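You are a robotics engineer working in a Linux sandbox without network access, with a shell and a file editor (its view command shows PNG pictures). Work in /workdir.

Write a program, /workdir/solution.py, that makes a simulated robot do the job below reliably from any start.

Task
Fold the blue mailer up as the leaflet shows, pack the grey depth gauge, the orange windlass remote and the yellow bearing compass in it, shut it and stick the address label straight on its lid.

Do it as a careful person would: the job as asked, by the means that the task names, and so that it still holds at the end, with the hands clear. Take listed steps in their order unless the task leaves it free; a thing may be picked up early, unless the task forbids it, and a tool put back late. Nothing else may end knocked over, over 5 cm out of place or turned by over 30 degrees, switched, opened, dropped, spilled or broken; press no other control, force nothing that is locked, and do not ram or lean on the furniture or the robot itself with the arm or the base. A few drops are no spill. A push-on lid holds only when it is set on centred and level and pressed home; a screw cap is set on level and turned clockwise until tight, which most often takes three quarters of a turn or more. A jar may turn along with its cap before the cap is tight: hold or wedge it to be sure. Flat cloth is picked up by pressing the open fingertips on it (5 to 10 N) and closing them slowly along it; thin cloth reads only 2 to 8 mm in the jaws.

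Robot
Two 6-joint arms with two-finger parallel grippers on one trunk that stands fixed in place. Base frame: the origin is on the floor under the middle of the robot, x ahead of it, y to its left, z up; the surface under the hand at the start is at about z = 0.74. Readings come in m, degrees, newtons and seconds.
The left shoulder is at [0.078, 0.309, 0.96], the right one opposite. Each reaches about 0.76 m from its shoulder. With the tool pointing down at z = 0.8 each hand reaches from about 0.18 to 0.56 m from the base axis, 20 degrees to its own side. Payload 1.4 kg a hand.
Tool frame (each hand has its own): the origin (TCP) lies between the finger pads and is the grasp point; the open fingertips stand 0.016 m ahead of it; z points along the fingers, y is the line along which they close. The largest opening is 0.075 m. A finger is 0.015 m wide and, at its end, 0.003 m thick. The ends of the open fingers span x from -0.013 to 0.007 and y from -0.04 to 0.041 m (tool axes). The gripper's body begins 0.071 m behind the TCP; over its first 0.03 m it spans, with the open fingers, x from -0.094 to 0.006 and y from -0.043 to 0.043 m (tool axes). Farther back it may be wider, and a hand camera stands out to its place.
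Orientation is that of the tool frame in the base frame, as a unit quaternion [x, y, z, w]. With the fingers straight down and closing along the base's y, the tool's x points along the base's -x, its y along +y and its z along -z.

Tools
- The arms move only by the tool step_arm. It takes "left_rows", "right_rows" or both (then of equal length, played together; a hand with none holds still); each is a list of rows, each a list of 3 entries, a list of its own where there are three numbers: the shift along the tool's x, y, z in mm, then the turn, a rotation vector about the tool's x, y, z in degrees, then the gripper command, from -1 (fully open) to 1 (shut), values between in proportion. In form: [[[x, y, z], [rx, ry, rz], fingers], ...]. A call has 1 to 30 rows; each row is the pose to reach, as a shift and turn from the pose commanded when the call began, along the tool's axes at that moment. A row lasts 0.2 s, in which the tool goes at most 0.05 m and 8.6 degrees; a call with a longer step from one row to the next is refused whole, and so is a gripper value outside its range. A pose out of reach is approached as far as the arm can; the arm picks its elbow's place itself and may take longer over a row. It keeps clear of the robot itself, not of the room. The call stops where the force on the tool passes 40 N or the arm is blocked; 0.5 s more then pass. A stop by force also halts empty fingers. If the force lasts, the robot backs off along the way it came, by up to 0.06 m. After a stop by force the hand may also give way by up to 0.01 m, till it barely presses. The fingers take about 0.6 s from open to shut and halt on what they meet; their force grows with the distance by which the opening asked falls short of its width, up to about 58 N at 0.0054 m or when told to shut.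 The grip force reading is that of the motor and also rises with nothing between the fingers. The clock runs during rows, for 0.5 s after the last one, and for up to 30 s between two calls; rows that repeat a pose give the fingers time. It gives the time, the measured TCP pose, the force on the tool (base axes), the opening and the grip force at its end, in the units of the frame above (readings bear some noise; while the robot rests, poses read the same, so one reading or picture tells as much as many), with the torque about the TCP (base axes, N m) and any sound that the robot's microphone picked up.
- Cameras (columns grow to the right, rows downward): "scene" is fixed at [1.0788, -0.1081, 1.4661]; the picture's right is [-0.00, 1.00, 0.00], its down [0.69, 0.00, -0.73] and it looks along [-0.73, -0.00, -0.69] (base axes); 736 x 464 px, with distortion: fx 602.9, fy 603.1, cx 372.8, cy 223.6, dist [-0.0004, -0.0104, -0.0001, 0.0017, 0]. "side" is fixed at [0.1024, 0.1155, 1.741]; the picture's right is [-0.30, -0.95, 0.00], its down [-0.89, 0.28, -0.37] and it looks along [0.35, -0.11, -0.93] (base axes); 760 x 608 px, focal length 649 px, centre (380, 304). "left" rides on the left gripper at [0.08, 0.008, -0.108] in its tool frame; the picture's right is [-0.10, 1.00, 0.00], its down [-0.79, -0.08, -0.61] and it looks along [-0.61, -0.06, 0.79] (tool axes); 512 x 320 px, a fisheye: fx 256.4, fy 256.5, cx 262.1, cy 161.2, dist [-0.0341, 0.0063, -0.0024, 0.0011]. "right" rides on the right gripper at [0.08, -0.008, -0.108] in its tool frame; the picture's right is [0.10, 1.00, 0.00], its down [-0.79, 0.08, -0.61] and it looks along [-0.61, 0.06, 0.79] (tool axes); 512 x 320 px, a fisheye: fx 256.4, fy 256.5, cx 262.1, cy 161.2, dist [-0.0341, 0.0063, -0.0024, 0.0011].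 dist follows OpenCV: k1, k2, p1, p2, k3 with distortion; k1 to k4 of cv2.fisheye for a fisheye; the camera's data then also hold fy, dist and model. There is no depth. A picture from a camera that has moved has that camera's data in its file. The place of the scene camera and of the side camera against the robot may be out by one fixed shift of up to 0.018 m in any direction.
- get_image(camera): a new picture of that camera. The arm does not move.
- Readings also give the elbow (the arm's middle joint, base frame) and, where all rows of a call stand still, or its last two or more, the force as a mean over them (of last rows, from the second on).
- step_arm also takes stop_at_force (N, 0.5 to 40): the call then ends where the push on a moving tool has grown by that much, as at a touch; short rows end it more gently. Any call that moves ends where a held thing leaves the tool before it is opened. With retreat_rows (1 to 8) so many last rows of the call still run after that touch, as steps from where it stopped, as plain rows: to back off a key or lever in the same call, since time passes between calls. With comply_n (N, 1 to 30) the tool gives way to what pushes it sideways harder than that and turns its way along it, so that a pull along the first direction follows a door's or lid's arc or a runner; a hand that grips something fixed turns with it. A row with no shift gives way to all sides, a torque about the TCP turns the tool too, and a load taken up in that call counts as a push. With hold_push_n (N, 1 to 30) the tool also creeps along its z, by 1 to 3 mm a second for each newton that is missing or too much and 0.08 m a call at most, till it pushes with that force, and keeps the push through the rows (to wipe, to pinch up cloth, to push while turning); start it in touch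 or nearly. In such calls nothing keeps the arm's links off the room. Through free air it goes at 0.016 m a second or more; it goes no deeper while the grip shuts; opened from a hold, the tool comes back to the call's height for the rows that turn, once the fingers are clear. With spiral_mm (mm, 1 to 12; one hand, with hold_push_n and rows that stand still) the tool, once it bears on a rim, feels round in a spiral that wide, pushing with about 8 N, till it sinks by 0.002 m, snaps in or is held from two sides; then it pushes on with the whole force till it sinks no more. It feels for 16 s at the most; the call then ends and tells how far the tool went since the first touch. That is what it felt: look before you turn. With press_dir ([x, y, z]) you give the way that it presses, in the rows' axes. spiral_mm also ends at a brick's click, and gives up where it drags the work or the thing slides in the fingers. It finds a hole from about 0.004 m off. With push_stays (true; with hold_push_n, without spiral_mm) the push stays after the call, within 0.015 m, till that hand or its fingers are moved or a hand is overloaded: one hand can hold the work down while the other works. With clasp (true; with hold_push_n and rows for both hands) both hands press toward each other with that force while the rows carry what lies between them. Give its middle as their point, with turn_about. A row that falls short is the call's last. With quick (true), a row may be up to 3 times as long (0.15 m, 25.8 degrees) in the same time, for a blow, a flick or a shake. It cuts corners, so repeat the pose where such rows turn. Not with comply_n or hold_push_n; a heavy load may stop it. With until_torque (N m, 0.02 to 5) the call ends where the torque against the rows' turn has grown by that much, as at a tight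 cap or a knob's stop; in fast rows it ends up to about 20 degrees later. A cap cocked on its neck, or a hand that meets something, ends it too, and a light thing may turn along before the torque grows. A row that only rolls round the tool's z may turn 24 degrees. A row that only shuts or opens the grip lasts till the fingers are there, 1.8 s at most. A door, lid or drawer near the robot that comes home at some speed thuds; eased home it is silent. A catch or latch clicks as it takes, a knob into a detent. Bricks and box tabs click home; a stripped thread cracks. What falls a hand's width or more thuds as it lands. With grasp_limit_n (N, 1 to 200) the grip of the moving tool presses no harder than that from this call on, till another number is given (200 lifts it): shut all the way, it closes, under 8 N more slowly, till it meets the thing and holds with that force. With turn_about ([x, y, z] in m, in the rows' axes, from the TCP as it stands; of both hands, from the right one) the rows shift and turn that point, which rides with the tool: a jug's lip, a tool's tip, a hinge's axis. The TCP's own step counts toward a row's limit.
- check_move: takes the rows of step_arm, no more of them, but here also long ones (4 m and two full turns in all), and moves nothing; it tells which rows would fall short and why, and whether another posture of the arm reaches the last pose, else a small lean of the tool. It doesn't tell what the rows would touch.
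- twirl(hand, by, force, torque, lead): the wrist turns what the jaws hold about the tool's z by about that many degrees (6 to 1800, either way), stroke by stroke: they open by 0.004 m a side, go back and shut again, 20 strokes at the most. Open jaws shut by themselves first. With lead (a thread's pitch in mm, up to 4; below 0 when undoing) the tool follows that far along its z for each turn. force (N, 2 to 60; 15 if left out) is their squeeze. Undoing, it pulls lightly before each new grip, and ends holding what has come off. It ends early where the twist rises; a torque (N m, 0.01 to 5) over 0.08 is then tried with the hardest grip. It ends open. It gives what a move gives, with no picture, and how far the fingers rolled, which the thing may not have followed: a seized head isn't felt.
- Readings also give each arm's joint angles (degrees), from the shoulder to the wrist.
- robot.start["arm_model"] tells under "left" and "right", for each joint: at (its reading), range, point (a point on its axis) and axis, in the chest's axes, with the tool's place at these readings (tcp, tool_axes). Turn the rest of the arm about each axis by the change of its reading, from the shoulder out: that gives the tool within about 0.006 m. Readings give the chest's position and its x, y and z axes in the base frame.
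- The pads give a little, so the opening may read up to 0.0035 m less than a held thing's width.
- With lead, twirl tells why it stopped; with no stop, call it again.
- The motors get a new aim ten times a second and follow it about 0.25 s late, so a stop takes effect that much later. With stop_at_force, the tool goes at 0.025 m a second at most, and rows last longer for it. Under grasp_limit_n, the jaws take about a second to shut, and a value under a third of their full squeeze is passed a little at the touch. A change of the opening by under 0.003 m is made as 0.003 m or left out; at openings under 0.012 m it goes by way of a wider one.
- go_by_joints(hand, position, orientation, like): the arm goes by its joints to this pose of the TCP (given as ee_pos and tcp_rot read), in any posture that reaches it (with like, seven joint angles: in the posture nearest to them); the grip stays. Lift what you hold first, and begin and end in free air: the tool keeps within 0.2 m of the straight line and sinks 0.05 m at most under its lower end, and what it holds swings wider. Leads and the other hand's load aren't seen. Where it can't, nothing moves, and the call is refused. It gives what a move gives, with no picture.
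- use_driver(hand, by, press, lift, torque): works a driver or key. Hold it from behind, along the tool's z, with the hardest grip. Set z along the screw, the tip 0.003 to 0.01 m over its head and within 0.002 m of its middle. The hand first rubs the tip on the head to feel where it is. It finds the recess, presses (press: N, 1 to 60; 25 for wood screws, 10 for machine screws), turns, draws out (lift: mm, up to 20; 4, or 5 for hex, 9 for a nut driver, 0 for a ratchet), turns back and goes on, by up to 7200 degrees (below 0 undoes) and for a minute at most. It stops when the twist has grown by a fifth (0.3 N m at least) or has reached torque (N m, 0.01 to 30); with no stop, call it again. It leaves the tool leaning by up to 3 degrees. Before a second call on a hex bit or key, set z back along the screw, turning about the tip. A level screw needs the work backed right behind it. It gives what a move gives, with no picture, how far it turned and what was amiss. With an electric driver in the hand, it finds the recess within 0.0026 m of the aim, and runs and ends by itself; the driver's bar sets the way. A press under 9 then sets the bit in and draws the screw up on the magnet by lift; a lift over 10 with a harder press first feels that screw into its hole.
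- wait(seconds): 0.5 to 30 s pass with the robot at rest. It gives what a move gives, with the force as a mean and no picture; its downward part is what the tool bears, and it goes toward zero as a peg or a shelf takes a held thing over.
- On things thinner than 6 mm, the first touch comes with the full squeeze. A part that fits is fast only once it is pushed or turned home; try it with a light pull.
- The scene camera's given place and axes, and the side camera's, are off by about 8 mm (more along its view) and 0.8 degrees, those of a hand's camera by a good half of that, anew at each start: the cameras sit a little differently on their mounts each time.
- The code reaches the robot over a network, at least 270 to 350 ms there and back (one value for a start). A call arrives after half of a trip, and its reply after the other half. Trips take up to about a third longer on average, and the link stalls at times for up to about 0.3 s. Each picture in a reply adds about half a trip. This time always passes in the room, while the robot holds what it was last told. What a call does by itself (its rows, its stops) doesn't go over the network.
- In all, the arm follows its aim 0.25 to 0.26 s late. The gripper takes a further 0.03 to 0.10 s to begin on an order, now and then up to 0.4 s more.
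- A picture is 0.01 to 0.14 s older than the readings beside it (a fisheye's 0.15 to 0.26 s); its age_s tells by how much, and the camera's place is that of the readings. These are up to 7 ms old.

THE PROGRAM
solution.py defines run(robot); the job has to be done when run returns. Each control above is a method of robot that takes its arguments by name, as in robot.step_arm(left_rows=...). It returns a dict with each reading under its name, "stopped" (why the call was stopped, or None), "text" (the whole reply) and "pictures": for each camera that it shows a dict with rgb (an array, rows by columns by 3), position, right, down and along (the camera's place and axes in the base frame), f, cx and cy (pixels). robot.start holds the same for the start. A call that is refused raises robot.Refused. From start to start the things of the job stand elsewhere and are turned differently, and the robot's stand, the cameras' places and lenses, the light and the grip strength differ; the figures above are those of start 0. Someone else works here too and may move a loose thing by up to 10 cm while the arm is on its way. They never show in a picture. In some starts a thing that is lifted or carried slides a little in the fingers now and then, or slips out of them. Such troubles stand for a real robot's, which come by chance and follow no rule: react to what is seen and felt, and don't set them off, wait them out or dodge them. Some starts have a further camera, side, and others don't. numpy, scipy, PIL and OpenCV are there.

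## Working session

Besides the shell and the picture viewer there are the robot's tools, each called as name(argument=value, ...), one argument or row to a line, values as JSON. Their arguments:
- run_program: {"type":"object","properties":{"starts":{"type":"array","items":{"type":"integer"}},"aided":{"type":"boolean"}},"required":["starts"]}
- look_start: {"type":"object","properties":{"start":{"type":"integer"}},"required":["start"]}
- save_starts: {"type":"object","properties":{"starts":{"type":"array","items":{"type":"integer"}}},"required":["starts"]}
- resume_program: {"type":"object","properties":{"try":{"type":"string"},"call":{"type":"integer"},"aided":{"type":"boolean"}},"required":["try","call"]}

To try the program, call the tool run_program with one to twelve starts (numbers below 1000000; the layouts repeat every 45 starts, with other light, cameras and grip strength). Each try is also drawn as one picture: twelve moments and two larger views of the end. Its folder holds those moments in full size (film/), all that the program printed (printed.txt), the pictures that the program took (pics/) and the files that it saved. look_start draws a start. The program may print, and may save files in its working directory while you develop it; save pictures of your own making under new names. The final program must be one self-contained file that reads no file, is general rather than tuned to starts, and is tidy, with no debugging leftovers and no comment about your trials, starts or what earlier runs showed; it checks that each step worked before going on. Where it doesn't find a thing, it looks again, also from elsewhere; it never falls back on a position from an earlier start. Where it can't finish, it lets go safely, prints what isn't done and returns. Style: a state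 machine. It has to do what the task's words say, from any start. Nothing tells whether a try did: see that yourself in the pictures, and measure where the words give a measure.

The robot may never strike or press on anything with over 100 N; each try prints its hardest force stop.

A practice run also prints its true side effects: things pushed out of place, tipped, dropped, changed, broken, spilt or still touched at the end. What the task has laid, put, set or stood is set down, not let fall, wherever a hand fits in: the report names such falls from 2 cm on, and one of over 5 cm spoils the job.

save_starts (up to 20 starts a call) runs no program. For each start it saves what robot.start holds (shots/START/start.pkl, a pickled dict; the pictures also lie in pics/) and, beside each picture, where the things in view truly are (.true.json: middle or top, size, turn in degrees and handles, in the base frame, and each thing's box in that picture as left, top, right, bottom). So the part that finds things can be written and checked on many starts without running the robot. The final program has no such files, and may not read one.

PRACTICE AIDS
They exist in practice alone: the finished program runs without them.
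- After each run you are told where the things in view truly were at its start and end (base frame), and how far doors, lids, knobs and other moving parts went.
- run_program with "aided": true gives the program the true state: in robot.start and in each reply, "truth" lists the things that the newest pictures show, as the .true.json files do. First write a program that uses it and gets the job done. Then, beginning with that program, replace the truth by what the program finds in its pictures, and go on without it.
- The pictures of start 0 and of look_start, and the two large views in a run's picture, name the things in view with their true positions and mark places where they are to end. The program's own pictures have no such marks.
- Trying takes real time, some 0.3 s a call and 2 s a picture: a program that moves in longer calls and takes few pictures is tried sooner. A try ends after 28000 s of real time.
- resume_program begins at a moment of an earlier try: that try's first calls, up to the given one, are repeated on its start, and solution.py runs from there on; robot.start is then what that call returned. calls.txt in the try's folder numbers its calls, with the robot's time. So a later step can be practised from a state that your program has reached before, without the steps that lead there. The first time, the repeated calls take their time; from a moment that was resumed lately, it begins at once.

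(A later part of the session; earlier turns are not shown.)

```bash
cd /workdir/dev; cat p45_eyes.py p50_work.py
```

```text
# ---------------------------------------------------------------- looking

def own_hand_mask(view, tool, opening):
    """Where a hand camera's picture shows the hand itself, or nothing."""
    finger = np.array([(0.007, 0, 0.016), (0.007, 0.003, 0.016), (-0.005, 0, 0.016), (-0.005, 0.003, 0.016),
                       (0.007, 0.007, -0.018), (0.007, 0.022, -0.055), (0.007, 0.022, -0.068), (0.007, 0, -0.068),
                       (-0.05, 0, -0.033), (-0.094, 0, -0.05), (-0.094, 0, -0.068)]) + (0, opening / 2, 0)
    palm = np.array([(x, y, z) for x in (-0.094, 0.008) for y in (-0.05, 0, 0.05) for z in (-0.062, -0.1)])
    mask = np.zeros(view.rgb.shape[:2], np.uint8)
    for part in (finger, finger * (1, -1, 1), palm):
        cv2.fillConvexPoly(mask, cv2.convexHull(view.project(carry(tool, part)).round().astype(np.int32)), 1)
    rim = cv2.morphologyEx((view.smooth.max(2) < 14).astype(np.uint8), cv2.MORPH_OPEN, np.ones((5, 5), np.uint8))
    rim[:, 70:-70] = 0
    return cv2.dilate(mask | rim, np.ones((7, 7), np.uint8))


def card_evidence(view):
    """For each pixel: 1 where it shows the mailer's blue, -1 where it clearly does not, 0 where it is grey."""
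    red, green, blue = np.moveaxis(view.smooth, 2, 0)
    hue = (green - red) / np.maximum(blue - red, 1)
    card = (view.blueness > 0.15) & (hue > 0.2) & (hue < 0.7)
    other = (view.blueness < -0.1) | ((green > blue + 8) & (green > red + 8))
    return (card.astype(np.float32) - other) * (view.mask == 0)


def table_map(view, image, height, xs, ys):
    """The image as seen from above on a level plane; 0 where the view does not show the plane."""
    grid = np.stack([*np.meshgrid(xs, ys, indexing='ij'), np.full((len(xs), len(ys)), height)], -1)
    pixels = view.project(grid)
    seen = view.shows(pixels) & ((grid - view.eye) @ view.pose[:3, 2] > 0.02)
    values = view.sample(image, pixels)
    return values * (seen if values.ndim == 2 else seen[..., None])


def search_blank(views):
    """The place of the flat blank, to about a centimetre."""
    cell = 0.006
    xs, ys = np.arange(-0.25, 1.05, cell), np.arange(-0.85, 0.85, cell)
    evidence = sum(table_map(view, card_evidence(view), TABLE, xs, ys) for view in views).astype(np.float32)
    half, best = 60, (-np.inf,)
    for yaw in range(-180, 180, 4):
        shape = np.zeros((2 * half + 1, 2 * half + 1), np.uint8)
        for _, _, _, outline in PANELS.values():
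            corners = outline @ turn(Z, yaw)[:2, :2].T / cell + half
            cv2.fillPoly(shape, [corners[:, ::-1].round().astype(np.int32)], 1)
        pattern = 2.0 * shape - cv2.dilate(shape, np.ones((9, 9), np.uint8))
        _, score, _, (j, i) = cv2.minMaxLoc(cv2.matchTemplate(evidence, pattern.astype(np.float32), cv2.TM_CCORR))
        best = max(best, (score, yaw, xs[i + half], ys[j + half]))
    return frame(turn(Z, best[1]), (best[2], best[3], TABLE))


class Eyes:
    """Takes pictures with the cameras' corrected places, and calibrates the arms and cameras on the flat blank."""

    ERROR_DOUBT = np.array([(1, 1, 1, 3, 2.5, 2.5), (0, 0.05, 0.12, 0.2, 0.2, 0)])
    STAND_DOUBT = np.array([0.01, 0.008, 0.006, 0.01, 0.02, 0.001])
    MOUNT_DOUBT = np.array([0.004, 0.004, 0.008, 0.007, 0.007, 0.007])

    def __init__(self, motion):
        self.robot, self.arms = motion.robot, motion.arms
        self.fixed = {name: None for name in self.robot.start['pictures'] if name not in SIDE}
        self.calibrated = False

    def view(self, camera):
        view = View(self.robot.get_image(camera=camera)['pictures'][camera])
        view.camera = camera
        margin = (0, 0, 0, 0.008 if self.calibrated else 0.02)
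        view.robot = np.vstack([arm_balls(arm.true.frames(arm.joints), arm.opening) + margin
                                for hand, arm in self.arms.items() if hand != camera])
        if camera in SIDE:
            arm = self.arms[camera]
            arm.seen = np.zeros(6)
            view.reading = arm.reading
            view.nominal = inverse(arm.nominal.tool(arm.reading)) @ view.pose
            view.pose = arm.pose @ view.nominal @ arm.mount
            view.mask = own_hand_mask(view, arm.pose, arm.opening)
            view.slack = (joint_twists(arm.true.frames(arm.joints)).T * np.radians(SLACK) if self.calibrated
                          else free_twists(view.eye, 0.012, 3))
        elif self.fixed[camera] is None:
            view.slack = free_twists(view.eye, 0.008, 0.6)
        else:
            view.pose, view.slack = self.fixed[camera], free_twists(view.eye, 0.001, 0.1)
        return view

    def fit(self, mailer, views, place_doubt, fold_doubt):
        """Fits the mailer to the views and keeps what that shows of where each hand is."""
        fit = Fit(mailer, views, place_doubt, fold_doubt)
        for k, view in enumerate(views):
            if view.camera in SIDE and self.calibrated:
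                self.arms[view.camera].seen = SLACK * fit.x[fit.part(2 + k)]
        return fit

    def calibrate(self, place, views):
        """Finds the joints' errors, the cameras' places and the blank's place; returns it and the misfit."""
        sights = []
        for view in views:
            fit = Fit(Mailer(place), [view], np.zeros((6, 0)), {}, rounds=11)
            if view.camera in SIDE and fit.quality > 0.5:
                doubt = view.slack @ np.linalg.inv(fit.information[-6:, -6:] + np.eye(6)) @ view.slack.T
                frames = self.arms[view.camera].nominal.frames(view.reading)
                slack = joint_twists(frames).T * np.radians(SLACK)
                whiten = np.linalg.inv(np.linalg.cholesky(doubt + slack @ slack.T))
                sights.append((view, np.array([np.ones(6), gravity_torque(frames)]), whiten))

        def unpack(x):
            arms = {hand: (part[:12].reshape(2, 6) * self.ERROR_DOUBT + (0 * SAG, SAG),
                           Linkage(hand, small_motion(part[12:18] * self.STAND_DOUBT)),
                           small_motion(part[18:] * self.MOUNT_DOUBT))
                    for hand, part in zip(SIDE, x[3:].reshape(2, 24))}
            return place @ frame(turn(Z, x[2]), (0.01 * x[0], 0.01 * x[1], 0)) @ inverse(place), arms

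        def misfits(x):
            moved, arms = unpack(x)
            rows = []
            for view, terms, whiten in sights:
                errors, linkage, mount = arms[view.camera]
                camera = linkage.tool(view.reading + (errors * terms).sum(0)) @ view.nominal @ mount
                seen = moved @ view.pose
                off = rotvec(seen[:3, :3] @ camera[:3, :3].T)
                rows.append(whiten @ np.r_[seen[:3, 3] - camera[:3, 3] - cross(off, camera[:3, 3]), off])
            return np.array(rows)

        x, weights = np.zeros(51), np.ones((len(sights), 1))
        for _ in range(4):
            x = least_squares(lambda x: np.r_[(misfits(x) * weights).ravel(), x], x, max_nfev=6, x_scale=1.0).x
            sizes = np.sqrt((misfits(x) ** 2).mean(1))
            weights = 1 / np.sqrt(1 + (sizes[:, None] / 1.5) ** 4)
        moved, arms = unpack(x)
        for hand, arm in self.arms.items():
            arm.errors, arm.true, arm.mount = arms[hand]
        for view in views:
            if view.camera in self.fixed:
                self.fixed[view.camera] = moved @ view.pose
        good = [view.camera for (view, _, _), size in zip(sights, sizes) if size < 2]
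        self.calibrated = min(good.count(hand) for hand in SIDE) >= 5
        return moved @ place, sizes


# ---------------------------------------------------------------- moving about and watching the mailer

def level_doubt(place, metres, degrees, lift=0.0, tilt=0.0):
    return free_twists(place[:3, 3], (metres, metres, lift), (tilt, tilt, degrees))


class Manoeuvre:
    """Named lists of steps, and further margins and a liking by which to choose among such manoeuvres."""

    def __init__(self, margins=(), liking=0.0, **parts):
        self.parts, self.margins, self.liking = parts, margins, liking

    def __getitem__(self, name):
        return self.parts[name]

    @property
    def steps(self):
        return [step for part in self.parts.values() for step in part]


class Workplace:
    """The robot, the room and the mailer as they are known, and the ways to move among them and look again."""

    def __init__(self, robot):
        self.motion = Motion(robot)
        self.arms = self.motion.arms
        self.eyes = Eyes(self.motion)
        self.room = Room()
        self.random = np.random.default_rng(0)
        self.mailer = None

    def posture(self, hand):
        arm = self.arms[hand]
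        return Posture(arm, arm.joints_at(arm.goal), max(arm.opening, arm.grip), arm.load)

    def sweep(self, hand, manoeuvre):
        """All the room that an arm takes in a manoeuvre, as one posture."""
        arm, steps = self.arms[hand], [step for step in manoeuvre.steps if step.card is not None]
        posture = Posture(arm, np.array([arm.true.solve(step.pose)[0] for step in steps]),
                          np.array([step.opening for step in steps]))
        keep = np.r_[0:2 * len(FINGER):3, 2 * len(FINGER):posture.balls.shape[1]]
        posture.balls, posture.told = posture.balls[:, keep].reshape(-1, 4), posture.told[:, keep].reshape(-1, 4)
        return posture

    def margins(self, hand, manoeuvre, other):
        """[..., margin]: the least margins of a manoeuvre, or of a stack of them."""
        arm, steps = self.arms[hand], [step for step in manoeuvre.steps if step.card is not None]
        solved = [arm.true.solve(step.pose) for step in steps]
        reach = np.min([np.minimum(joint_margin(joints) + 4, stretch - 3) for joints, stretch in solved], 0) / 10
        least = np.full(reach.shape + (6,), 2.0)
        least[..., 0] = reach
        near = reach > min(0, np.median(reach))
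        least[~near, 1:] = -3
        for step, (joints, _) in zip(steps, solved):
            load = step.yielding(arm.true.frames(joints))
            posture = Posture(arm, joints[near], np.broadcast_to(step.opening, reach.shape)[near], load[near])
            least[near] = np.minimum(least[near], self.room.margins(posture, step.card.frames(), other, step.touch))
        return np.concatenate([least] + [np.broadcast_to(m, reach.shape)[..., None] for m in manoeuvre.margins], -1)

    def plan(self, hand, build, bounds, other=None):
        """The arguments of build, within bounds, that give the best manoeuvre, and its least margin."""
        def rate(tries):
            manoeuvre = build(*tries.T)
            margins = self.margins(hand, manoeuvre, other)
            least = margins.min(-1)
            return (np.minimum(least, 0.9) + 0.3 * np.clip(margins, -3, 1.6).mean(-1)
                    + manoeuvre.liking * np.clip(least + 0.5, 0, 1))

        best = optimise(rate, *zip(*bounds), self.random)[0]
        return best, self.margins(hand, build(*best[:, None]), other).min()

    def travel(self, hand, pose, opening, held=None, settle=True):
        """Takes a hand through free air to a pose."""
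        arm = self.arms[hand]
        way, angle = apart(arm.meant, pose)
        if way > 0.12 or angle > 25:
            arm.seen = np.zeros(6)
        end = arm.true.solve(pose)[0]
        route = self.room.route(arm, end, max(opening, arm.opening), self.mailer.frames(), self.posture(OTHER[hand]), held)
        if route is None:
            raise Setback(f'no free way for the {hand} hand')
        self.motion.move(hand, [Step(arm.true.tool(joints), opening) for joints in route])
        if settle:
            self.motion.settle([hand])

    def park(self, hand, opening=OPEN):
        """Takes a hand aside, its camera toward the mailer."""
        s = SIDE[hand]
        self.travel(hand, frame(leaning(-70 * s, 0, -10), (0.31, 0.36 * s, 0.97)), opening, settle=False)

    def look(self, cameras, metres=0.003, degrees=1.0, folds=(), lift=0.0, tilt=0.0):
        """Fits the mailer to new pictures; the arguments say how far it may be from where it was taken to be."""
        views = [self.eyes.view(camera) for camera in cameras]
        doubt = {name: 0.7 for name in NAMES[1:]} | dict(folds)
        fit = self.eyes.fit(self.mailer, views, level_doubt(self.mailer.place, metres, degrees, lift, tilt), doubt)
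        self.mailer = fit.mailer
        return fit

    def sights_of(self, hand, count):
        """Joint angles from which a hand's camera looks at the blank."""
        yaw, about_x, about_y, u, v, height = self.random.uniform(
            (-180, -45, -40, -0.08, -0.06, 0.18), (180, 45, 35, 0.16, 0.14, 0.3), (60 * count, 6)).T
        rotation = leaning(yaw, about_x, about_y)
        gaze = turned(rotation, (-0.61, 0, 0.79))
        eye = carry(self.mailer.place, vector(u, SIDE[hand] * v, 0)) + scaled(gaze, height / gaze[:, 2])
        joints, stretch = self.arms[hand].true.solve(tool_at(rotation, eye, (0.08, 0, -0.108)))
        good = (gaze[:, 2] < -0.6) & (rotation[:, 2, 2] < -0.6) & (np.minimum(joint_margin(joints), stretch) > 8)
        return joints[good][:count]

    def next_sights(self, seen):
        """For both hands at once: the sights most unlike those so far that a straight move leads to."""
        card, choices = self.mailer.frames(), []
        starts = {hand: arm.joints_at(arm.goal) for hand, arm in self.arms.items()}
        for pair in zip(*(self.sights_of(hand, 400) for hand in SIDE)):
            ends = dict(zip(SIDE, pair))
            postures = {hand: Posture(self.arms[hand], np.linspace(starts[hand], ends[hand], 16), OPEN) for hand in SIDE}
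            margins = np.min([self.room.margins(postures[hand], card, postures[OTHER[hand]])[:, 1:].min(1)
                              for hand in SIDE], 0)
            if margins[-1] > 1.6 and margins.min() > min(1.6, margins[0] - 0.1):
                novelty = sum(min([80.0] + [size(ends[hand] - old[hand]) for old in seen]) for hand in SIDE)
                choices.append((novelty - 0.25 * max(abs(ends[hand] - starts[hand]).sum() for hand in SIDE), ends))
                if len(choices) == 6:
                    break
        if not choices:
            raise Setback('no free place to look at the blank from')
        return max(choices, key=lambda choice: choice[0])[1]

    def find_blank(self):
        """The flat blank's place from the fixed cameras; returns their views."""
        views = [self.eyes.view(camera) for camera in self.eyes.fixed]
        place = search_blank(views)
        fit = Fit(Mailer(place), views, level_doubt(place, 0.012, 2.5), {})
        if fit.quality < 0.35:
            raise Setback('the flat mailer is not to be seen')
        self.mailer = fit.mailer
        return views

    def survey(self):
        """Looks at the flat blank from many sides with both hands, to learn where the hands truly are."""
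        self.find_blank()
        place = self.mailer.place
        self.room.add('leaflet', place @ shift(0.5, 0, 0.17), (0.15, 0.3, 0.17))
        self.room.add('all', place @ shift(0, 0, 0), (0.5, 0.2, 0.015))
        for hand, s in SIDE.items():
            self.room.add(hand, place @ shift(0.15, 0.42 * s, 0.045), (0.35, 0.24, 0.045))
        seen, views = [], []
        for _ in range(8):
            seen.append(self.next_sights(seen))
            self.motion.play({hand: [Step(arm.true.tool(seen[-1][hand]), OPEN)] * 2 for hand, arm in self.arms.items()},
                             speed=0.035)
            views += [self.eyes.view(hand) for hand in SIDE]
        views += [self.eyes.view(camera) for camera in self.eyes.fixed]
        place, self.sizes = self.eyes.calibrate(place, views)
        self.mailer = Mailer(place)
        for name in ('all', *SIDE):
            del self.room.boxes[name]
        if not self.eyes.calibrated:
            raise Setback('the views of the blank do not agree')
```

```bash
cd /workdir/dev; cat p55_flap.py
```

```text
# ---------------------------------------------------------------- ways to fold a flap
# Each of these builds a manoeuvre from a few numbers, or a stack of manoeuvres from arrays of them.

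FINGER_RIM = np.array([(x, side * np.interp(-z, (-0.016, 0, 0.03, 0.055), (0.0025, 0.004, 0.012, 0.022)), z)
                       for z in np.arange(TIP, -0.05, -0.003) for x in (0.007, z - 0.021) for side in (1, -1)])
CREASE_MOMENTS = (0.75, 1.05)


def depth_inside(name, points, way=None):
    """How far points of the flat blank lie inside a panel, or how far it is from them to its outline along a way."""
    bounds = BOUNDS[NAMES.index(name)]
    bounds = bounds[size(bounds[:, :2]) > 0]
    depths = bounds[:, 2] - points[..., :2] @ bounds[:, :2].T
    if way is not None:
        depths = depths / np.maximum(way[..., :2] @ bounds[:, :2].T, 0.01)
    return depths.min(-1)


class Flap:
    """A panel's own frame: x runs out from its crease, y along the crease, z out of its inner face."""

    def __init__(self, mailer, name):
        _, point, axis, outline = PANELS[name]
        self.flat = frame(np.array([cross(Z, axis), -axis, Z]).T, point)
        self.frame, self.name = mailer.panel(name) @ self.flat, name
        self.axes, self.run = self.frame[:3, :3], -axis.sum()
        own = (outline - point[:2]) @ self.flat[:2, :2]
        self.length, self.moment = own[:, 0].max(), CREASE_MOMENTS[abs(axis).argmax()] * np.ptp(own[:, 1])

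    def point(self, along, out, up=0.0):
        """along is the blank's u or v, whichever runs along the crease."""
        return carry(self.frame, vector(out, self.run * along, up))

    def folding(self, degrees):
        """The motion of the flap when it is folded further."""
        return hinge(self.frame[:3, 3], -self.axes[:, 1], degrees)

    def inside(self, along, out, way=None):
        return depth_inside(self.name, carry(self.flat, vector(out, self.run * along, 0)),
                            None if way is None else turned(self.flat, way))


def corner(lean):
    """The x of the fingertip's corner that leads when the tool leans about its y."""
    return 0.0005 - 0.0055 * np.tanh(lean / 3)


def sign(x):
    return np.where(x < 0, -1.0, 1.0)


def backed_off(pose, distance):
    return pose @ shift(0, 0, -distance)


def edge_pinch(mailer, name, along, flip, lean, top):
    """Lifts a flap by top degrees: one fingertip bears down on its crease while the other squeezes its edge."""
    flap, flip, press, rest = Flap(mailer.folded({name: 0}), name), sign(flip), 17, mailer.folds[name]
    span = flap.length * math.cos(math.radians(rest)) + 0.004
    touch = [n for n in NAMES if CARRIED[NAMES.index(n), NAMES.index(name)]]

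    def step(angle=0, out=0.0, tilt=0, height=0.0, force=0.0, share=0.0, told=None, card=None, opening=span):
        rotation = flap.axes @ turn(Y, math.degrees(CARD / span) + tilt) @ leaning(-90 * flip, 0, lean)
        foot = flap.point(along, opening - 0.005 + out, height - CARD / 2)
        pose = flap.folding(angle) @ tool_at(rotation, foot, vector(corner(lean), flip * opening / 2, TIP))
        at = carry(pose, vector(corner(lean), flip * opening * (share - 0.5), TIP))
        return Step(pose, opening, -force * Z, at, card, touch, told)

    if rest < 3:
        hover = step(0, 0.005, 3, 0.015, card=mailer)
        land = [step(0, 0.005, 3), step(0, 0.005, 3, 0, 2, 1), step(0, -0.001, 3, 0, 0.5, 1), step(force=3, share=0.5),
                step(force=press, share=0.15, card=mailer)]
    else:
        wide = min(span + 0.01, OPEN)
        hover = step(height=0.015 + flap.length * math.sin(math.radians(rest)), card=mailer, opening=wide)
        land = [step(0, 0, -2, 0.002, opening=wide), step(0, 0, -2, 0.002, press, card=mailer, opening=wide)]
    return Manoeuvre(
        liking=top / 60 - (lean / 50) ** 2, hover=[hover], land=land,
        squeeze=[step(force=press, share=0.15 * (rest < 3), told=span / 2)] * 3,
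        lift=[step(top * k / 12, force=press, told=span / 2, card=mailer if k % 6 == 0 else None) for k in range(1, 13)],
        leave=[step(top, force=press / 2, told=OPEN), step(top, told=OPEN, card=mailer),
               step(top, height=0.035 + 0.6 * flap.length * math.sin(math.radians(rest)), told=OPEN, card=mailer)])


def crank(mailer, name, crease, top, end, press, along, out, slant, flip):
    """Takes a flap by its faces, turns it about a crease to top degrees and back to end, bearing down meanwhile."""
    first, root, rest, touch = Flap(mailer, name), Flap(mailer, crease), mailer.folds[crease], [name]
    heading = turn(Z, slant)
    depth = np.clip(first.inside(along, out, heading[..., 0]), 0, 0.06)
    held = tool_at(first.axes @ heading @ turn(Y, 90) @ leaning(90 * sign(flip)), first.point(along, out))
    foot = root.point((first.point(along, out) - root.frame[:3, 3]) @ root.axes[:, 1] * root.run, 0)

    def step(angle, effort=0.0, down=0.0, opening=CARD, told=0, back=0.0):
        return Step(backed_off(root.folding(angle - rest) @ held, back), opening, -down * Z, foot,
                    mailer.folded({crease: angle}), touch, told, -effort * root.moment * root.axes[:, 1])

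    rise = np.linspace(rest, top, 2 + int((top - rest) / 22))[1:]
    fall = np.linspace(top, end, 2 + int((top - end) / 30))[1:]
    return Manoeuvre(
        margins=[(first.inside(along, out) - 0.009) / 0.006, (0.045 - depth) / 0.015],
        hover=[Step(backed_off(held, depth + 0.014), 0.022, card=mailer)],
        enter=[step(rest, opening=0.022, told=0.022)], shut=[Step(held, CARD, told=0)] * 2,
        fold=[step(angle, min(1, (angle - rest) / 30), press) for angle in rise],
        ease=[step(angle, (angle - end) / max(top - end, 1), press * (angle > end)) for angle in fall],
        leave=[step(end, opening=0.022, told=0.022, back=back) for back in (0, 0, depth + 0.016)])


def bearing(flap, rotation, along, depth, clear=0.0):
    """The pose in which the shut fingers bear on a flap's edge or outer face, where they touch, and a margin."""
    local = flap.axes.T @ rotation
    past = local[..., 2, 2] < 0
    down = unit(vector(np.where(past, local[..., 0, 2], -1), 0, local[..., 2, 2] * past))
    away = vector(np.maximum(-down[..., 2], 1e-3), 0, np.minimum(down[..., 0], -0.05))
    tip = vector(flap.length, flap.run * along, 0) + scaled(down, depth)
    rim = (FINGER_RIM - (0, 0, TIP)) @ np.swapaxes(local, -1, -2) + tip[..., None, :]
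    needed = np.minimum((-CARD / 2 - rim[..., 2]) / away[..., 2:], (flap.length - rim[..., 0]) / away[..., :1]).max(-1)
    pose = flap.frame @ tool_at(local, tip + scaled(away, needed + clear))
    contact = flap.point(along, flap.length - depth * np.clip(local[..., 2, 2] * 4, 0, 1))
    return pose, contact, np.minimum((-away[..., 2] - 0.3) / 0.35, (0.02 - needed) / 0.008)


def crease_force(state, name, crease, contact):
    """The force at a point of a panel that just bends a crease."""
    flap, root = Flap(state, name), Flap(state, crease)
    lever = (contact - root.frame[:3, 3]) @ flap.axes[:, 0]
    return scaled(flap.axes[:, 2], root.moment / np.maximum(lever, 0.02))


def push(states, name, along, depth, *angles):
    """Folds a flap through the states with the shut fingers; angles are those of the tool at the start and end."""
    begin, end, touch, margins = np.array(angles[:3]), np.array(angles[3:]), [name], []
    folds = [state.folds[name] for state in states]

    def step(state, clear=0.0, effort=0.0):
        share = (state.folds[name] - folds[0]) / (max(folds) - folds[0])
        rotation = states[0].place[:3, :3] @ leaning(*(begin + share * (end - begin)))
        pose, contact, margin = bearing(Flap(state, name), rotation, along, depth, clear)
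        margins.append(margin)
        return Step(pose, 0, effort * crease_force(state, name, name, contact), contact, state, touch)

    enter, leave = step(states[0], 0.006), step(states[-1], 0.008)
    fold = [step(state, 0, min(1, (state.folds[name] - folds[0]) / 28)) for state in states[:-1]]
    ease = [step(state, 0, (state.folds[name] - folds[-1]) / (max(folds) - folds[-1]))
            for state in states[-3::-1] if state.folds[name] > folds[-1]]
    return Manoeuvre(
        margins=[np.min(margins, 0)], liking=-(abs(end - begin).sum(0) / 300) ** 2,
        hover=[Step(backed_off(enter.pose, depth + 0.014), 0, card=states[0], touch=touch)], enter=[enter], fold=fold,
        leave=ease + [leave, Step(backed_off(leave.pose, depth + 0.016), 0, card=states[-1], touch=touch)])


def roll(mailer, side, along, depth, yaw, first_tilt, first_lean, lean, seat):
    """Raises a side wall by its inner wall, rolls that over the ears and presses its tabs home with the palm."""
    outer, top, inner = touch = [side + part for part in (' outer', ' top', ' inner')]
    flip, margins, base = SIDE[side], [], Flap(mailer.folded({outer: 0}), outer)
    rest, out, tilt = np.array([mailer.folds[name] for name in touch]), 0.04, 26

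    def state(folds):
        return mailer.folded(dict(zip(touch, np.maximum(folds, rest))))

    def raising(folds, share, effort, clear=0.0):
        card = state(folds)
        rotation = (base.axes @ turn(Y, first_tilt + share * (tilt - first_tilt))
                    @ leaning(-90 * flip + yaw * (1 - share), 0, first_lean + share * (lean - first_lean)))
        flap = Flap(card, inner)
        pose, contact, margin = bearing(flap, rotation, along, depth + share * (flap.length - out - depth), clear)
        margins.append(margin)
        return Step(pose, 0, effort * crease_force(card, inner, outer, contact), contact, card, touch)

    def rolling(folds, tilt, opening=None, crease=inner, told=None):
        card = state(folds)
        rotation = base.axes @ turn(Y, tilt) @ leaning(-90 * flip, 0, lean)
        contact = Flap(card, inner).point(along, out, -CARD / 2 - 0.0015)
        force = crease_force(card, inner, crease, contact)
        if opening is None:
            opening = (CARD / 2 - (contact - base.frame[:3, 3]) @ base.axes[:, 0]) / math.cos(math.radians(tilt)) - 0.0015
            force = force * Z
        pose = tool_at(rotation, contact, vector(corner(lean), -flip * (opening / 2 + 0.0015), TIP))
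        return Step(pose, opening, force, contact, card, touch, told)

    def seating(above, force=0.0, cant=0.0, opening=0.016, card=None):
        ridge = base.point(seat, -0.0034, 0.0685 + above)
        pose = tool_at(base.axes @ turn(Y, -cant) @ leaning(-90 * flip, 0, -46), ridge, (0.006, 0, -0.071))
        return Step(pose, opening, -force * Z, ridge, card, touch)

    enter, home = raising((0, 0, 0), 0, 0, 0.006), state((90, 90, 90))
    lift = [raising(folds, share, effort) for folds, share, effort in (
        ((0, 0, 0), 0, 0), ((7, 3, rest[2] + 4), 0.1, 0.7), ((18, 6, rest[2] + 8), 0.25, 1), ((32, 8, 28), 0.5, 1),
        ((48, 8, 30), 0.8, 1), ((64, 8, 30), 1, 1))]
    return Manoeuvre(
        margins=[np.min(margins, 0)], liking=-((lean + 25) / 60) ** 2 - (yaw / 90) ** 2,
        hover=[Step(backed_off(enter.pose, depth + 0.014), 0, card=mailer, touch=touch)], enter=[enter], lift=lift,
        spread=[rolling((66, 8, 30), tilt, opening, outer) for opening in np.linspace(0, OPEN, 6)],
        stand=[rolling(folds, tilt, OPEN, outer) for folds in ((80, 8, 30), (90, 10, 36), (90, 10, 48))],
        over=[rolling((90, 10, 62), tilt, OPEN), rolling((90, 10, 76), tilt, 0.064), rolling((90, 10, 88), tilt)],
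        down=[rolling(folds, less) for folds, less in (((90, 10, 102), 22), ((90, 14, 116), 17), ((90, 26, 122), 11),
                                                        ((90, 42, 122), 4))],
        lean=[seating(0.014, card=home), seating(0.01, 0, 7)],
        seat=[seating(0.003, 4, 8), seating(0, 12, 8), seating(0, 20, 8, card=home)],
        rock=[step for cant in (13, 15, 17, 17) for step in (seating(0, 22, 5, 0.021), seating(0, 22, 5), seating(0, 22, cant))],
        leave=[seating(0.006), seating(0.006, opening=0.024), seating(0.075, opening=0.024, card=home)])


def bear_down(states, panels, u, v, yaw, lean, opening=0.04, press=15):
    """Holds the mailer down with both fingertips on one of its flat panels."""
    place = states[0].place
    pose = place @ tool_at(leaning(yaw, 0, lean), vector(u, v, CARD), vector(corner(lean), 0, TIP))
    across = turned(turn(Z, yaw), Y)[..., :2] * (opening / 2 + 0.002)
    tips = vector(u, v) + np.array([across, -across])
    inside = np.max([depth_inside(name, tips).min(0) for name in panels], 0)
    return Manoeuvre(
        margins=[(inside - 0.003) / 0.006],
        hover=[Step(shift(0, 0, 0.025) @ pose, opening, card=states[0])],
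        land=[Step(pose, opening), Step(pose, opening, -press * Z)],
        stay=[Step(pose, opening, -press * Z, card=state, touch=panels) for state in states],
        leave=[Step(pose, opening), Step(shift(0, 0, 0.025) @ pose, opening, card=states[-1])])


def wall_grip(mailer, places, side, along, depth, lean, flip, press=12):
    """Takes the mailer by a finished side wall, carries it through the places and holds it down at the last."""
    touch, thick = [side + part for part in (' outer', ' top', ' inner', ' front ear', ' back ear')], 0.0095
    held = tool_at(leaning(90 + 90 * sign(flip), 0, lean), vector(along, SIDE[side] * 0.1, 0.07 - depth))
    last = Mailer(places[-1], mailer.folds)

    def step(card, opening=thick, told=0, up=0.0, down=0.0):
        return Step(card.place @ shift(0, 0, up) @ held, opening, -down * Z, None, card, touch, told)

    return Manoeuvre(
        margins=[(0.05 - abs(along)) / 0.01], liking=-(lean / 60) ** 2,
        hover=[step(mailer, 0.03, 0.03, depth + 0.02)], enter=[step(mailer, 0.03, 0.03)], shut=[step(mailer)] * 2,
        carry=[step(Mailer(place, mailer.folds)) for place in places], stay=[step(last, down=press)],
        leave=[step(last), step(last, 0.03, 0.03), step(last, 0.03, 0.03), step(last, 0.03, 0.03, depth + 0.02)])
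```

```bash
cd /workdir/dev; cat x_dev.py x_do.py e28.py; cat lib.py mk.sh
```

```text
# ---- development harness
import pickle, glob, os, time
np.set_printoptions(precision=3,suppress=True,linewidth=200)
class Spy:
    def __init__(s,robot,n=0): s.r=robot; s.n=n; s.truth=robot.start.get('truth') or []; s.log=[]; s.job=None; s.tag=''
    def __getattr__(s,k):
        a=getattr(s.r,k)
        if k in('start','Refused') or not callable(a): return a
        def f(**kw):
            r=a(**kw); s.n+=1; s.truth=r.get('truth') or s.truth
            if k=='get_image' and s.job:
                j=s.job; s.log.append(dict(n=s.n,tag=s.tag,cam=kw['camera'],pic=r['pictures'][kw['camera']],truth=s.truth,state=freeze(j)))
            elif r.get('stopped') or any(w in r.get('text','') for w in('out of reach','sound','click','heard')): print('  !!',s.n,r.get('stopped'),[l[:150] for l in r['text'].split('\n') if not l.startswith(('left_','right_','chest','time'))])
            return r
        return f
def freeze(j):
    def plain(o):
        if isinstance(o,dict): return {k:plain(v) for k,v in o.items() if k not in('robot','pictures','truth','arm_model','random')}
        if isinstance(o,(list,tuple)): return type(o)(plain(v) for v in o)
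        if type(o).__name__ in('Arm','Motion','Eyes','Room','Mailer','Linkage','Job','Workplace','Thing','Label') or o is j: return dict(__cls=type(o).__name__,**plain({k:v for k,v in o.__dict__.items() if not(k=='arms' and o is not j)}))
        if isinstance(o,np.ndarray): return o.copy()
        return o
    return plain(j)
def thaw(d,robot,cls=None):
    def build(o):
        if isinstance(o,dict) and '__cls' in o:
            x=object.__new__(cls if o is d and cls else globals()[o['__cls']]); x.__dict__.update({k:build(v) for k,v in o.items() if k!='__cls'}); return x
        if isinstance(o,dict): return {k:build(v) for k,v in o.items()}
        if isinstance(o,(list,tuple)): return type(o)(build(v) for v in o)
        return o.copy() if isinstance(o,np.ndarray) else o
    j=build(d); j.motion.arms=j.eyes.arms=j.arms; j.motion.robot=j.eyes.robot=robot; j.random=np.random.default_rng(1); j.motion.clicks=0
    return j
SHORT=lambda n:n.replace('blue mailer ','').replace('lid wing','wing').replace('wall top','top').replace(' wall','').replace('lid tuck','tuck').replace('tuck flap','tuck')
def true_folds(j): return {SHORT(t['name']):t['now'] for t in j.motion.robot.truth if 'now' in t}
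def brief(F): return ' '.join('%s=%.0f'%(k.replace('right ','R').replace('left ','L').replace(' ear','E'),v) for k,v in F.items() if abs(v)>=1.5)
def say(j,tag,h=None):
    s=''
    if h:
        a=j.arms[h]; P=inverse(j.mailer.place)@a.pose
        s='%s tip %s op %.1f sq %.0f F %s'%(h[0],(carry(P,(0,0,0.016))*1000).round(1),a.opening*1000,a.squeeze,(j.mailer.place[:3,:3].T@a.force).round())
    m=[t for t in j.motion.robot.truth if t['name']=='blue mailer']
    print(j.motion.robot.n,tag,s,'|',brief(true_folds(j)),'|',*((m[0]['centre'],m[0]['yaw']+90,m[0]['tilt']) if m and 'lag' not in tag else ()))
def checkpoint(j,name):
    pickle.dump((j.motion.robot.n,freeze(j)),open('cp_%s.pkl'%name,'wb')); print('CHECKPOINT',name,j.motion.robot.n,'t',j.motion.reply['time'])
def stored(run,name):
    if isinstance(name,int): return [(l['n'],l['state']) for l in pickle.load(open(glob.glob('/workdir/runs/%s*/log.pkl'%run)[0],'rb')) if l['n']==name][0]
    return pickle.load(open(glob.glob('/workdir/runs/%s*/cp_%s.pkl'%(run,name))[0],'rb'))
def begin(robot,cls,resume=None):
    spy=Spy(robot)
    if resume:
        spy.n,d=stored(*resume); j=thaw(d,spy,cls)
    else: j=cls(spy)
    spy.job=j; return j
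def finish(j): pickle.dump(j.motion.robot.log,open('log.pkl','wb'))
def load(run,name):
    class R: start={}
    n,d=stored(run,name); return thaw(d,Spy(R(),n))

def sync(j):
    j.eyes.view('scene'); j.mailer=j.mailer.folded(true_folds(j))
def pause(j,s):
    while s>0: j.motion.take(j.motion.robot.wait(seconds=min(s,30))); s-=30

MN='ik own other things table card'.split()
def report(j,h,build,p,other=None): return '%s %s'%(np.round(p,3),j.margins(h,build(*np.array(p)[:,None]),other)[0].round(1))
PUSH_ANGLES=[(-180,180),(-50,50),(-45,45)]*2
def best_hand(j,build,bounds,hands=SIDE,bonus=lambda p:0):
    R=[(h,*j.plan(h,build,bounds)) for h in hands]
    h,p,s=max(R,key=lambda r:min(r[2],0.8)+bonus(r[1])); print('  plan',h,report(j,h,build,p)); return h,p
def errs(j):
    T=true_folds(j); return ' '.join('%s %.0f/%.0f'%(k,j.mailer.folds[k],v) for k,v in T.items() if abs(v-j.mailer.folds[k])>1.5)
def see(j,cams,*a,**k):
    f=j.look(cams,*a,**k); print('  look',cams,'q %.2f'%f.quality,j.mailer.place[:2,3].round(4),errs(j)); return f
def arrive(j,h,make,**k):
    s=make()['hover'][0]; j.travel(h,s.pose,s.opening); see(j,[h],**k); M=make()
    j.motion.move(h,M['hover']); j.motion.settle([h]); return M
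def clear(j,h):
    if j.arms[h].pose[2,3]<0.93: j.park(h)
def do_pinch(j,name,along,hands=SIDE,hold=10):
    build=lambda *p:edge_pinch(j.mailer,name,*p)
    h,p=best_hand(j,build,[along,(-1,1),(-35,35),(25,60)],hands,lambda p:p[3]/60); clear(j,OTHER[h])
    M=arrive(j,h,lambda:build(*p))
    j.motion.move(h,M['land'],speed=0.006)
    j.motion.move(h,M['squeeze'],grasp_limit_n=8)
    j.motion.move(h,M['lift'],grasp_limit_n=8,rate=3); say(j,'lift',h)
    if hold: j.motion.wait(hold)
    j.motion.move(h,M['leave'],grasp_limit_n=200)
    j.mailer=j.mailer.folded({name:0.6*(j.mailer.folds[name]+p[3])-5}); see(j,[h,'scene'],folds={name:8}); say(j,'pinched '+name); return h
def plan_hold(j,h,states,other,panels=('floor',),u=(-.05,.05),v=(-.09,.09)):
    build=lambda *p:bear_down([j.mailer.folded(s.folds) for s in states],panels,*p)
    p,s=j.plan(h,build,[u,v,(-180,180),(-40,40)],other); print('  hold',h,report(j,h,build,p,other))
    return build(*p),s
def with_helper(j,build,bounds,S,hands,**k):
    best=None
    for h in hands:
        o=OTHER[h]; p,s=j.plan(h,build,bounds)
        if s<0 and best: continue
        H,sh=plan_hold(j,o,S,j.sweep(h,build(*p)),**k)
        if sh<0.7: p,s=j.plan(h,build,bounds,j.sweep(o,H)); H,sh=plan_hold(j,o,S,j.sweep(h,build(*p)),**k)
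        print('  plan',h,report(j,h,build,p,j.sweep(o,H)))
        if best is None or min(s,sh)>best[0]: best=(min(s,sh),h,p,H)
        if best[0]>0.7: break
    _,h,p,H=best; clear(j,h); o=OTHER[h]
    j.travel(o,H['hover'][0].pose,0.04,settle=False); j.motion.move(o,H['land'],speed=0.008)
    return h,p,H
def watch(j,h,steps,tag,boost=1,adapt=True,**k):
    for st in steps:
        b=j.motion.bear(h,[st],boost,**k)
        if adapt: boost=b
        j.eyes.view('scene'); say(j,'%s [%s] lag %.1f boost %.2f'%(tag,brief({n:st.card.folds[n] for n in st.touch}) if st.card else '',1000*apart(j.arms[h].pose,st.pose)[0],b),h)
    return boost
def do_push(j,name,along,angles,hands=SIDE,hold=10,**k):
    S=lambda:[j.mailer.folded({name:a}) for a in [j.mailer.folds[name]]+[a for a in angles[:-1] if a>j.mailer.folds[name]+5]+[angles[-1]]]
    build=lambda *p:push(S(),name,*p)
    h,p,H=with_helper(j,build,[along,(.012,.02)]+PUSH_ANGLES,S(),hands,**k)
    M=arrive(j,h,lambda:build(*p),folds={name:3})
    j.motion.move(h,M['enter'],speed=0.012)
    b=j.motion.bear(h,M['fold'],speed=0.008); b=watch(j,h,M['fold'][-1:],'push',b,speed=0.008)
    j.motion.wait(hold)
    j.motion.move(h,[s.boosted(b) for s in M['leave']],speed=0.015)
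    j.mailer=j.mailer.folded({name:angles[-1]}); see(j,[h,'scene'],folds={name:8}); say(j,'pushed '+name)
    j.motion.move(OTHER[h],H['leave']); return h
ROLL=[(-.018,.018),(.012,.02),(-40,40),(10,60),(-40,40),(-46,20),(-.042,-.015)]
HOIST=[(.08,.115),(.02,.047),(-90,120),(-1,1)]
def springs_to(top): return 0.59*top-4
def do_hoist(j,h='right'):
    name=h+' back ear'; o=OTHER[h]
    S=[j.mailer.folded({'back':a}) for a in (0,30,60,92)]
    sw=[]
    for rest,top in ((0,56),(26,74),(45,92)):
        m=j.mailer.folded({'back':rest}); build=lambda *p:crank(m,name,'back',top,top if top==92 else springs_to(top)-3,5,*p)
        p,s=j.plan(h,build,HOIST); sw.append(j.sweep(h,build(*p)))
    sw[0].balls=np.vstack([x.balls for x in sw]); sw[0].told=np.vstack([x.told for x in sw])
    H,s=plan_hold(j,o,S,sw[0]); clear(j,h)
    j.travel(o,H['hover'][0].pose,0.04,settle=False); j.motion.move(o,H['land'],speed=0.008)
    for stroke in range(4):
        for top in (92,80,68,56,44):
            build=lambda *p:crank(j.mailer.folded({name:94}),name,'back',top,top if top==92 else springs_to(top)-3,5,*p)
            p,s=j.plan(h,build,HOIST,j.posture(o)); print('  hoist',top,report(j,h,build,p,j.posture(o)))
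            if s>0.3: break
        M=arrive(j,h,lambda:build(*p),folds={name:3,'back':3})
        j.motion.move(h,M['enter'],speed=0.012); j.motion.move(h,M['shut'],grasp_limit_n=200)
        j.motion.move(h,M['fold']); j.motion.wait(1 if top==92 else 8); j.mailer=M['fold'][-1].card; see(j,['scene',o],folds={'back':5}); say(j,'top',h)
        if top==92: break
        j.motion.move(h,M['ease']); j.motion.move(h,M['leave'],speed=0.015); j.mailer=M['leave'][-1].card.folded({name:86})
        see(j,[h,'scene'],0.004,1.5,folds={'back':6}); say(j,'stroke')
    s=M['fold'][-1]
    for f in (8,):
        j.motion.move(h,[Step(s.pose,CARD,-f*Z,told=0,moment=s.moment)]*2); see(j,['scene',o],folds={'back':3}); say(j,'stay',h)
    j.motion.move(o,H['leave']); see(j,['scene',o],folds={'back':3}); say(j,'alone',h)
    return M
def do_roll(j,h,side,p,verbose=False):
    M=arrive(j,h,lambda:roll(j.mailer,side,*p),folds={side+' inner':3})
    def go(part,**k):
        if verbose: watch(j,h,M[part],part,1,False,**k)
        else: j.motion.move(h,M[part][:-1] or M[part],**k); watch(j,h,M[part][-1:],part,1,False,**k)
    j.motion.move(h,M['enter'],speed=0.012)
    go('lift',speed=0.008)
    j.motion.move(h,M['spread'],speed=0.004); go('stand',speed=0.006); j.motion.wait(3)
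    go('over',speed=0.004); go('down',speed=0.004,slips=5); go('lean',speed=0.008,rate=3,slips=5); checkpoint(j,'lean'+side)
    c=j.motion.clicks
    watch(j,h,M['seat'],'seat',1,False,speed=0.003,slips=5)
    for st in M['rock']:
        if j.motion.clicks>c: break
        watch(j,h,[st],'rock',1,False,rate=1.5,slips=5)
    assert j.motion.clicks>c
    j.motion.move(h,M['leave'][:1],slips=5); j.mailer=M['leave'][-1].card; see(j,[h,'scene'],0.008,4); say(j,'rolled')
    return M
WALL_GRIP=[(-.042,.03),(.022,.045),(-46,46),(-1,1)]
def between(a,b,n=4,lift=0.004):
    d=inverse(a)@b; yaw=math.degrees(math.atan2(d[1,0],d[0,0]))
    return [a@frame(turn(Z,yaw*t),d[:3,3]*t+(0,0,lift*(0<t<1))) for t in np.r_[0.02,np.linspace(0,1,n)[1:-1],0.98,1]]
def do_carry(j,h,side,target):
    build=lambda *p:wall_grip(j.mailer,between(j.mailer.place,target),side,*p)
    p,s=j.plan(h,build,WALL_GRIP,j.posture(OTHER[h])); print('  grip',report(j,h,build,p))
    M=arrive(j,h,lambda:build(*p),metres=0.005,degrees=2)
    j.motion.move(h,M['enter'],speed=0.012); j.motion.move(h,M['shut'],grasp_limit_n=25)
    j.motion.move(h,M['carry'],speed=0.015,rate=3); j.motion.move(h,M['leave'],speed=0.015); j.mailer=M['stay'][0].card
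    see(j,[h,OTHER[h],'scene'],0.005,2); say(j,'carried',h)
def do_hold(j,h,side,other):
    build=lambda *p:wall_grip(j.mailer,[j.mailer.place],side,*p)
    p,s=j.plan(h,build,WALL_GRIP,other); print('  hold',report(j,h,build,p,other))
    M=arrive(j,h,lambda:build(*p))
    j.motion.move(h,M['enter'],speed=0.012); j.motion.move(h,M['shut'],grasp_limit_n=25); j.motion.move(h,M['stay'])
    return M
def worst(j,h,M,n=3):
    a=j.arms[h]; R=[]
    for part,steps in M.parts.items():
        for k,s in enumerate(steps):
            if s.card is None: continue
            q=a.true.solve(s.pose)[0]; P=Posture(a,q[None],np.array([s.opening]),s.yielding(a.true.frames(q))[None]); g=panel_gaps(P.balls,s.card.frames())[0]
            if s.touch:
                g[FINGERTIPS]=1
                for nm in s.touch: g[FINGERS,NAMES.index(nm)]=1
            r=g/BERTH[:,None]; b,p=np.unravel_index(r.argmin(),r.shape)
            R.append((round(float(r.min()),2),part,k,NAMES[p],int(b),(SHUT_HAND[b]*1000).round().tolist() if b<HAND else 'arm',q.round().tolist()))
    for r in sorted(R)[:n]: print('   ',*r)
def run(robot):
    j=begin(robot,Workplace,('046','free'))
    try:
        P=j.arms['left'].meant
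        j.mailer=j.mailer.folded({'back':88.5,'right back ear':87,'left top':82,'left inner':97,'left back ear':90,'left front ear':90})
        j.motion.move('left',[Step(P,0.024),Step(shift(0,0,0.075)@P,0.024)],speed=0.015)
        j.park('right'); see(j,['left','right','scene'],0.004,2)
        target=frame(turn(Z,0),(0.39,0.03,TABLE))
        do_carry(j,'left','left',target); checkpoint(j,'carried')
        build=lambda *p:roll(j.mailer,'right',*p)
        p,s=j.plan('right',build,ROLL); H=do_hold(j,'left','left',j.sweep('right',build(*p)))
        build=lambda *p:roll(j.mailer,'right',*p)
        p,s=j.plan('right',build,ROLL,j.posture('left')); print(report(j,'right',build,p,j.posture('left')))
        M=do_roll(j,'right','right',p)
        j.motion.move('right',M['leave'][1:],speed=0.015)
        j.motion.move('left',H['leave'],speed=0.015); see(j,['right','left','scene'],0.005,2); say(j,'free')
        checkpoint(j,'walls')
    finally: finish(j)
from util import *
import time
for f in sorted(glob.glob('/workdir/dev/p[0-9][0-9]_*.py')): exec(compile(open(f).read(),f,'exec'))
def true_mailer(T):
    m=[t for t in T if t['name']=='blue mailer'][0]
    F={}
    for t in T:
        if 'now' in t:
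            n=t['name'].replace('blue mailer ','').replace('lid wing','wing').replace('wall top','top').replace(' wall','').replace('lid tuck','tuck').replace('tuck flap','tuck'); F[n]=t['now']
    return Mailer(frame(turn(Z,m['yaw']+90),(m['centre'][0],m['centre'][1],0.74)),F)
def overlay(view,mailer,scale=1,im=None):
    im=cv2.resize(view.rgb,None,fx=scale,fy=scale,interpolation=cv2.INTER_CUBIC) if im is None else im
    i,p,o,b=visible_edges(view,mailer.frames())
    for a,bb in zip((view.project(p)+0.5)*scale-0.5,b): cv2.circle(im,tuple(int(v) for v in a.round()),0 if scale<2 else 1,(255,0,255) if bb else (255,255,0),-1)
    return im
def tile(ims,n,name='a'):
    h=max(i.shape[0] for i in ims); w=max(i.shape[1] for i in ims)
    ims=[np.pad(i,((0,h-i.shape[0]),(0,w-i.shape[1]),(0,0))) for i in ims]
    while len(ims)%n: ims.append(0*ims[0])
    save(name,np.vstack([np.hstack(ims[j:j+n]) for j in range(0,len(ims),n)]))
exec(open('/workdir/dev/x_dev.py').read())
#!/bin/bash
cd /workdir/dev; cat p[0-9][0-9]_*.py "$@" > ../solution.py; python3 -m py_compile ../solution.py; date
```

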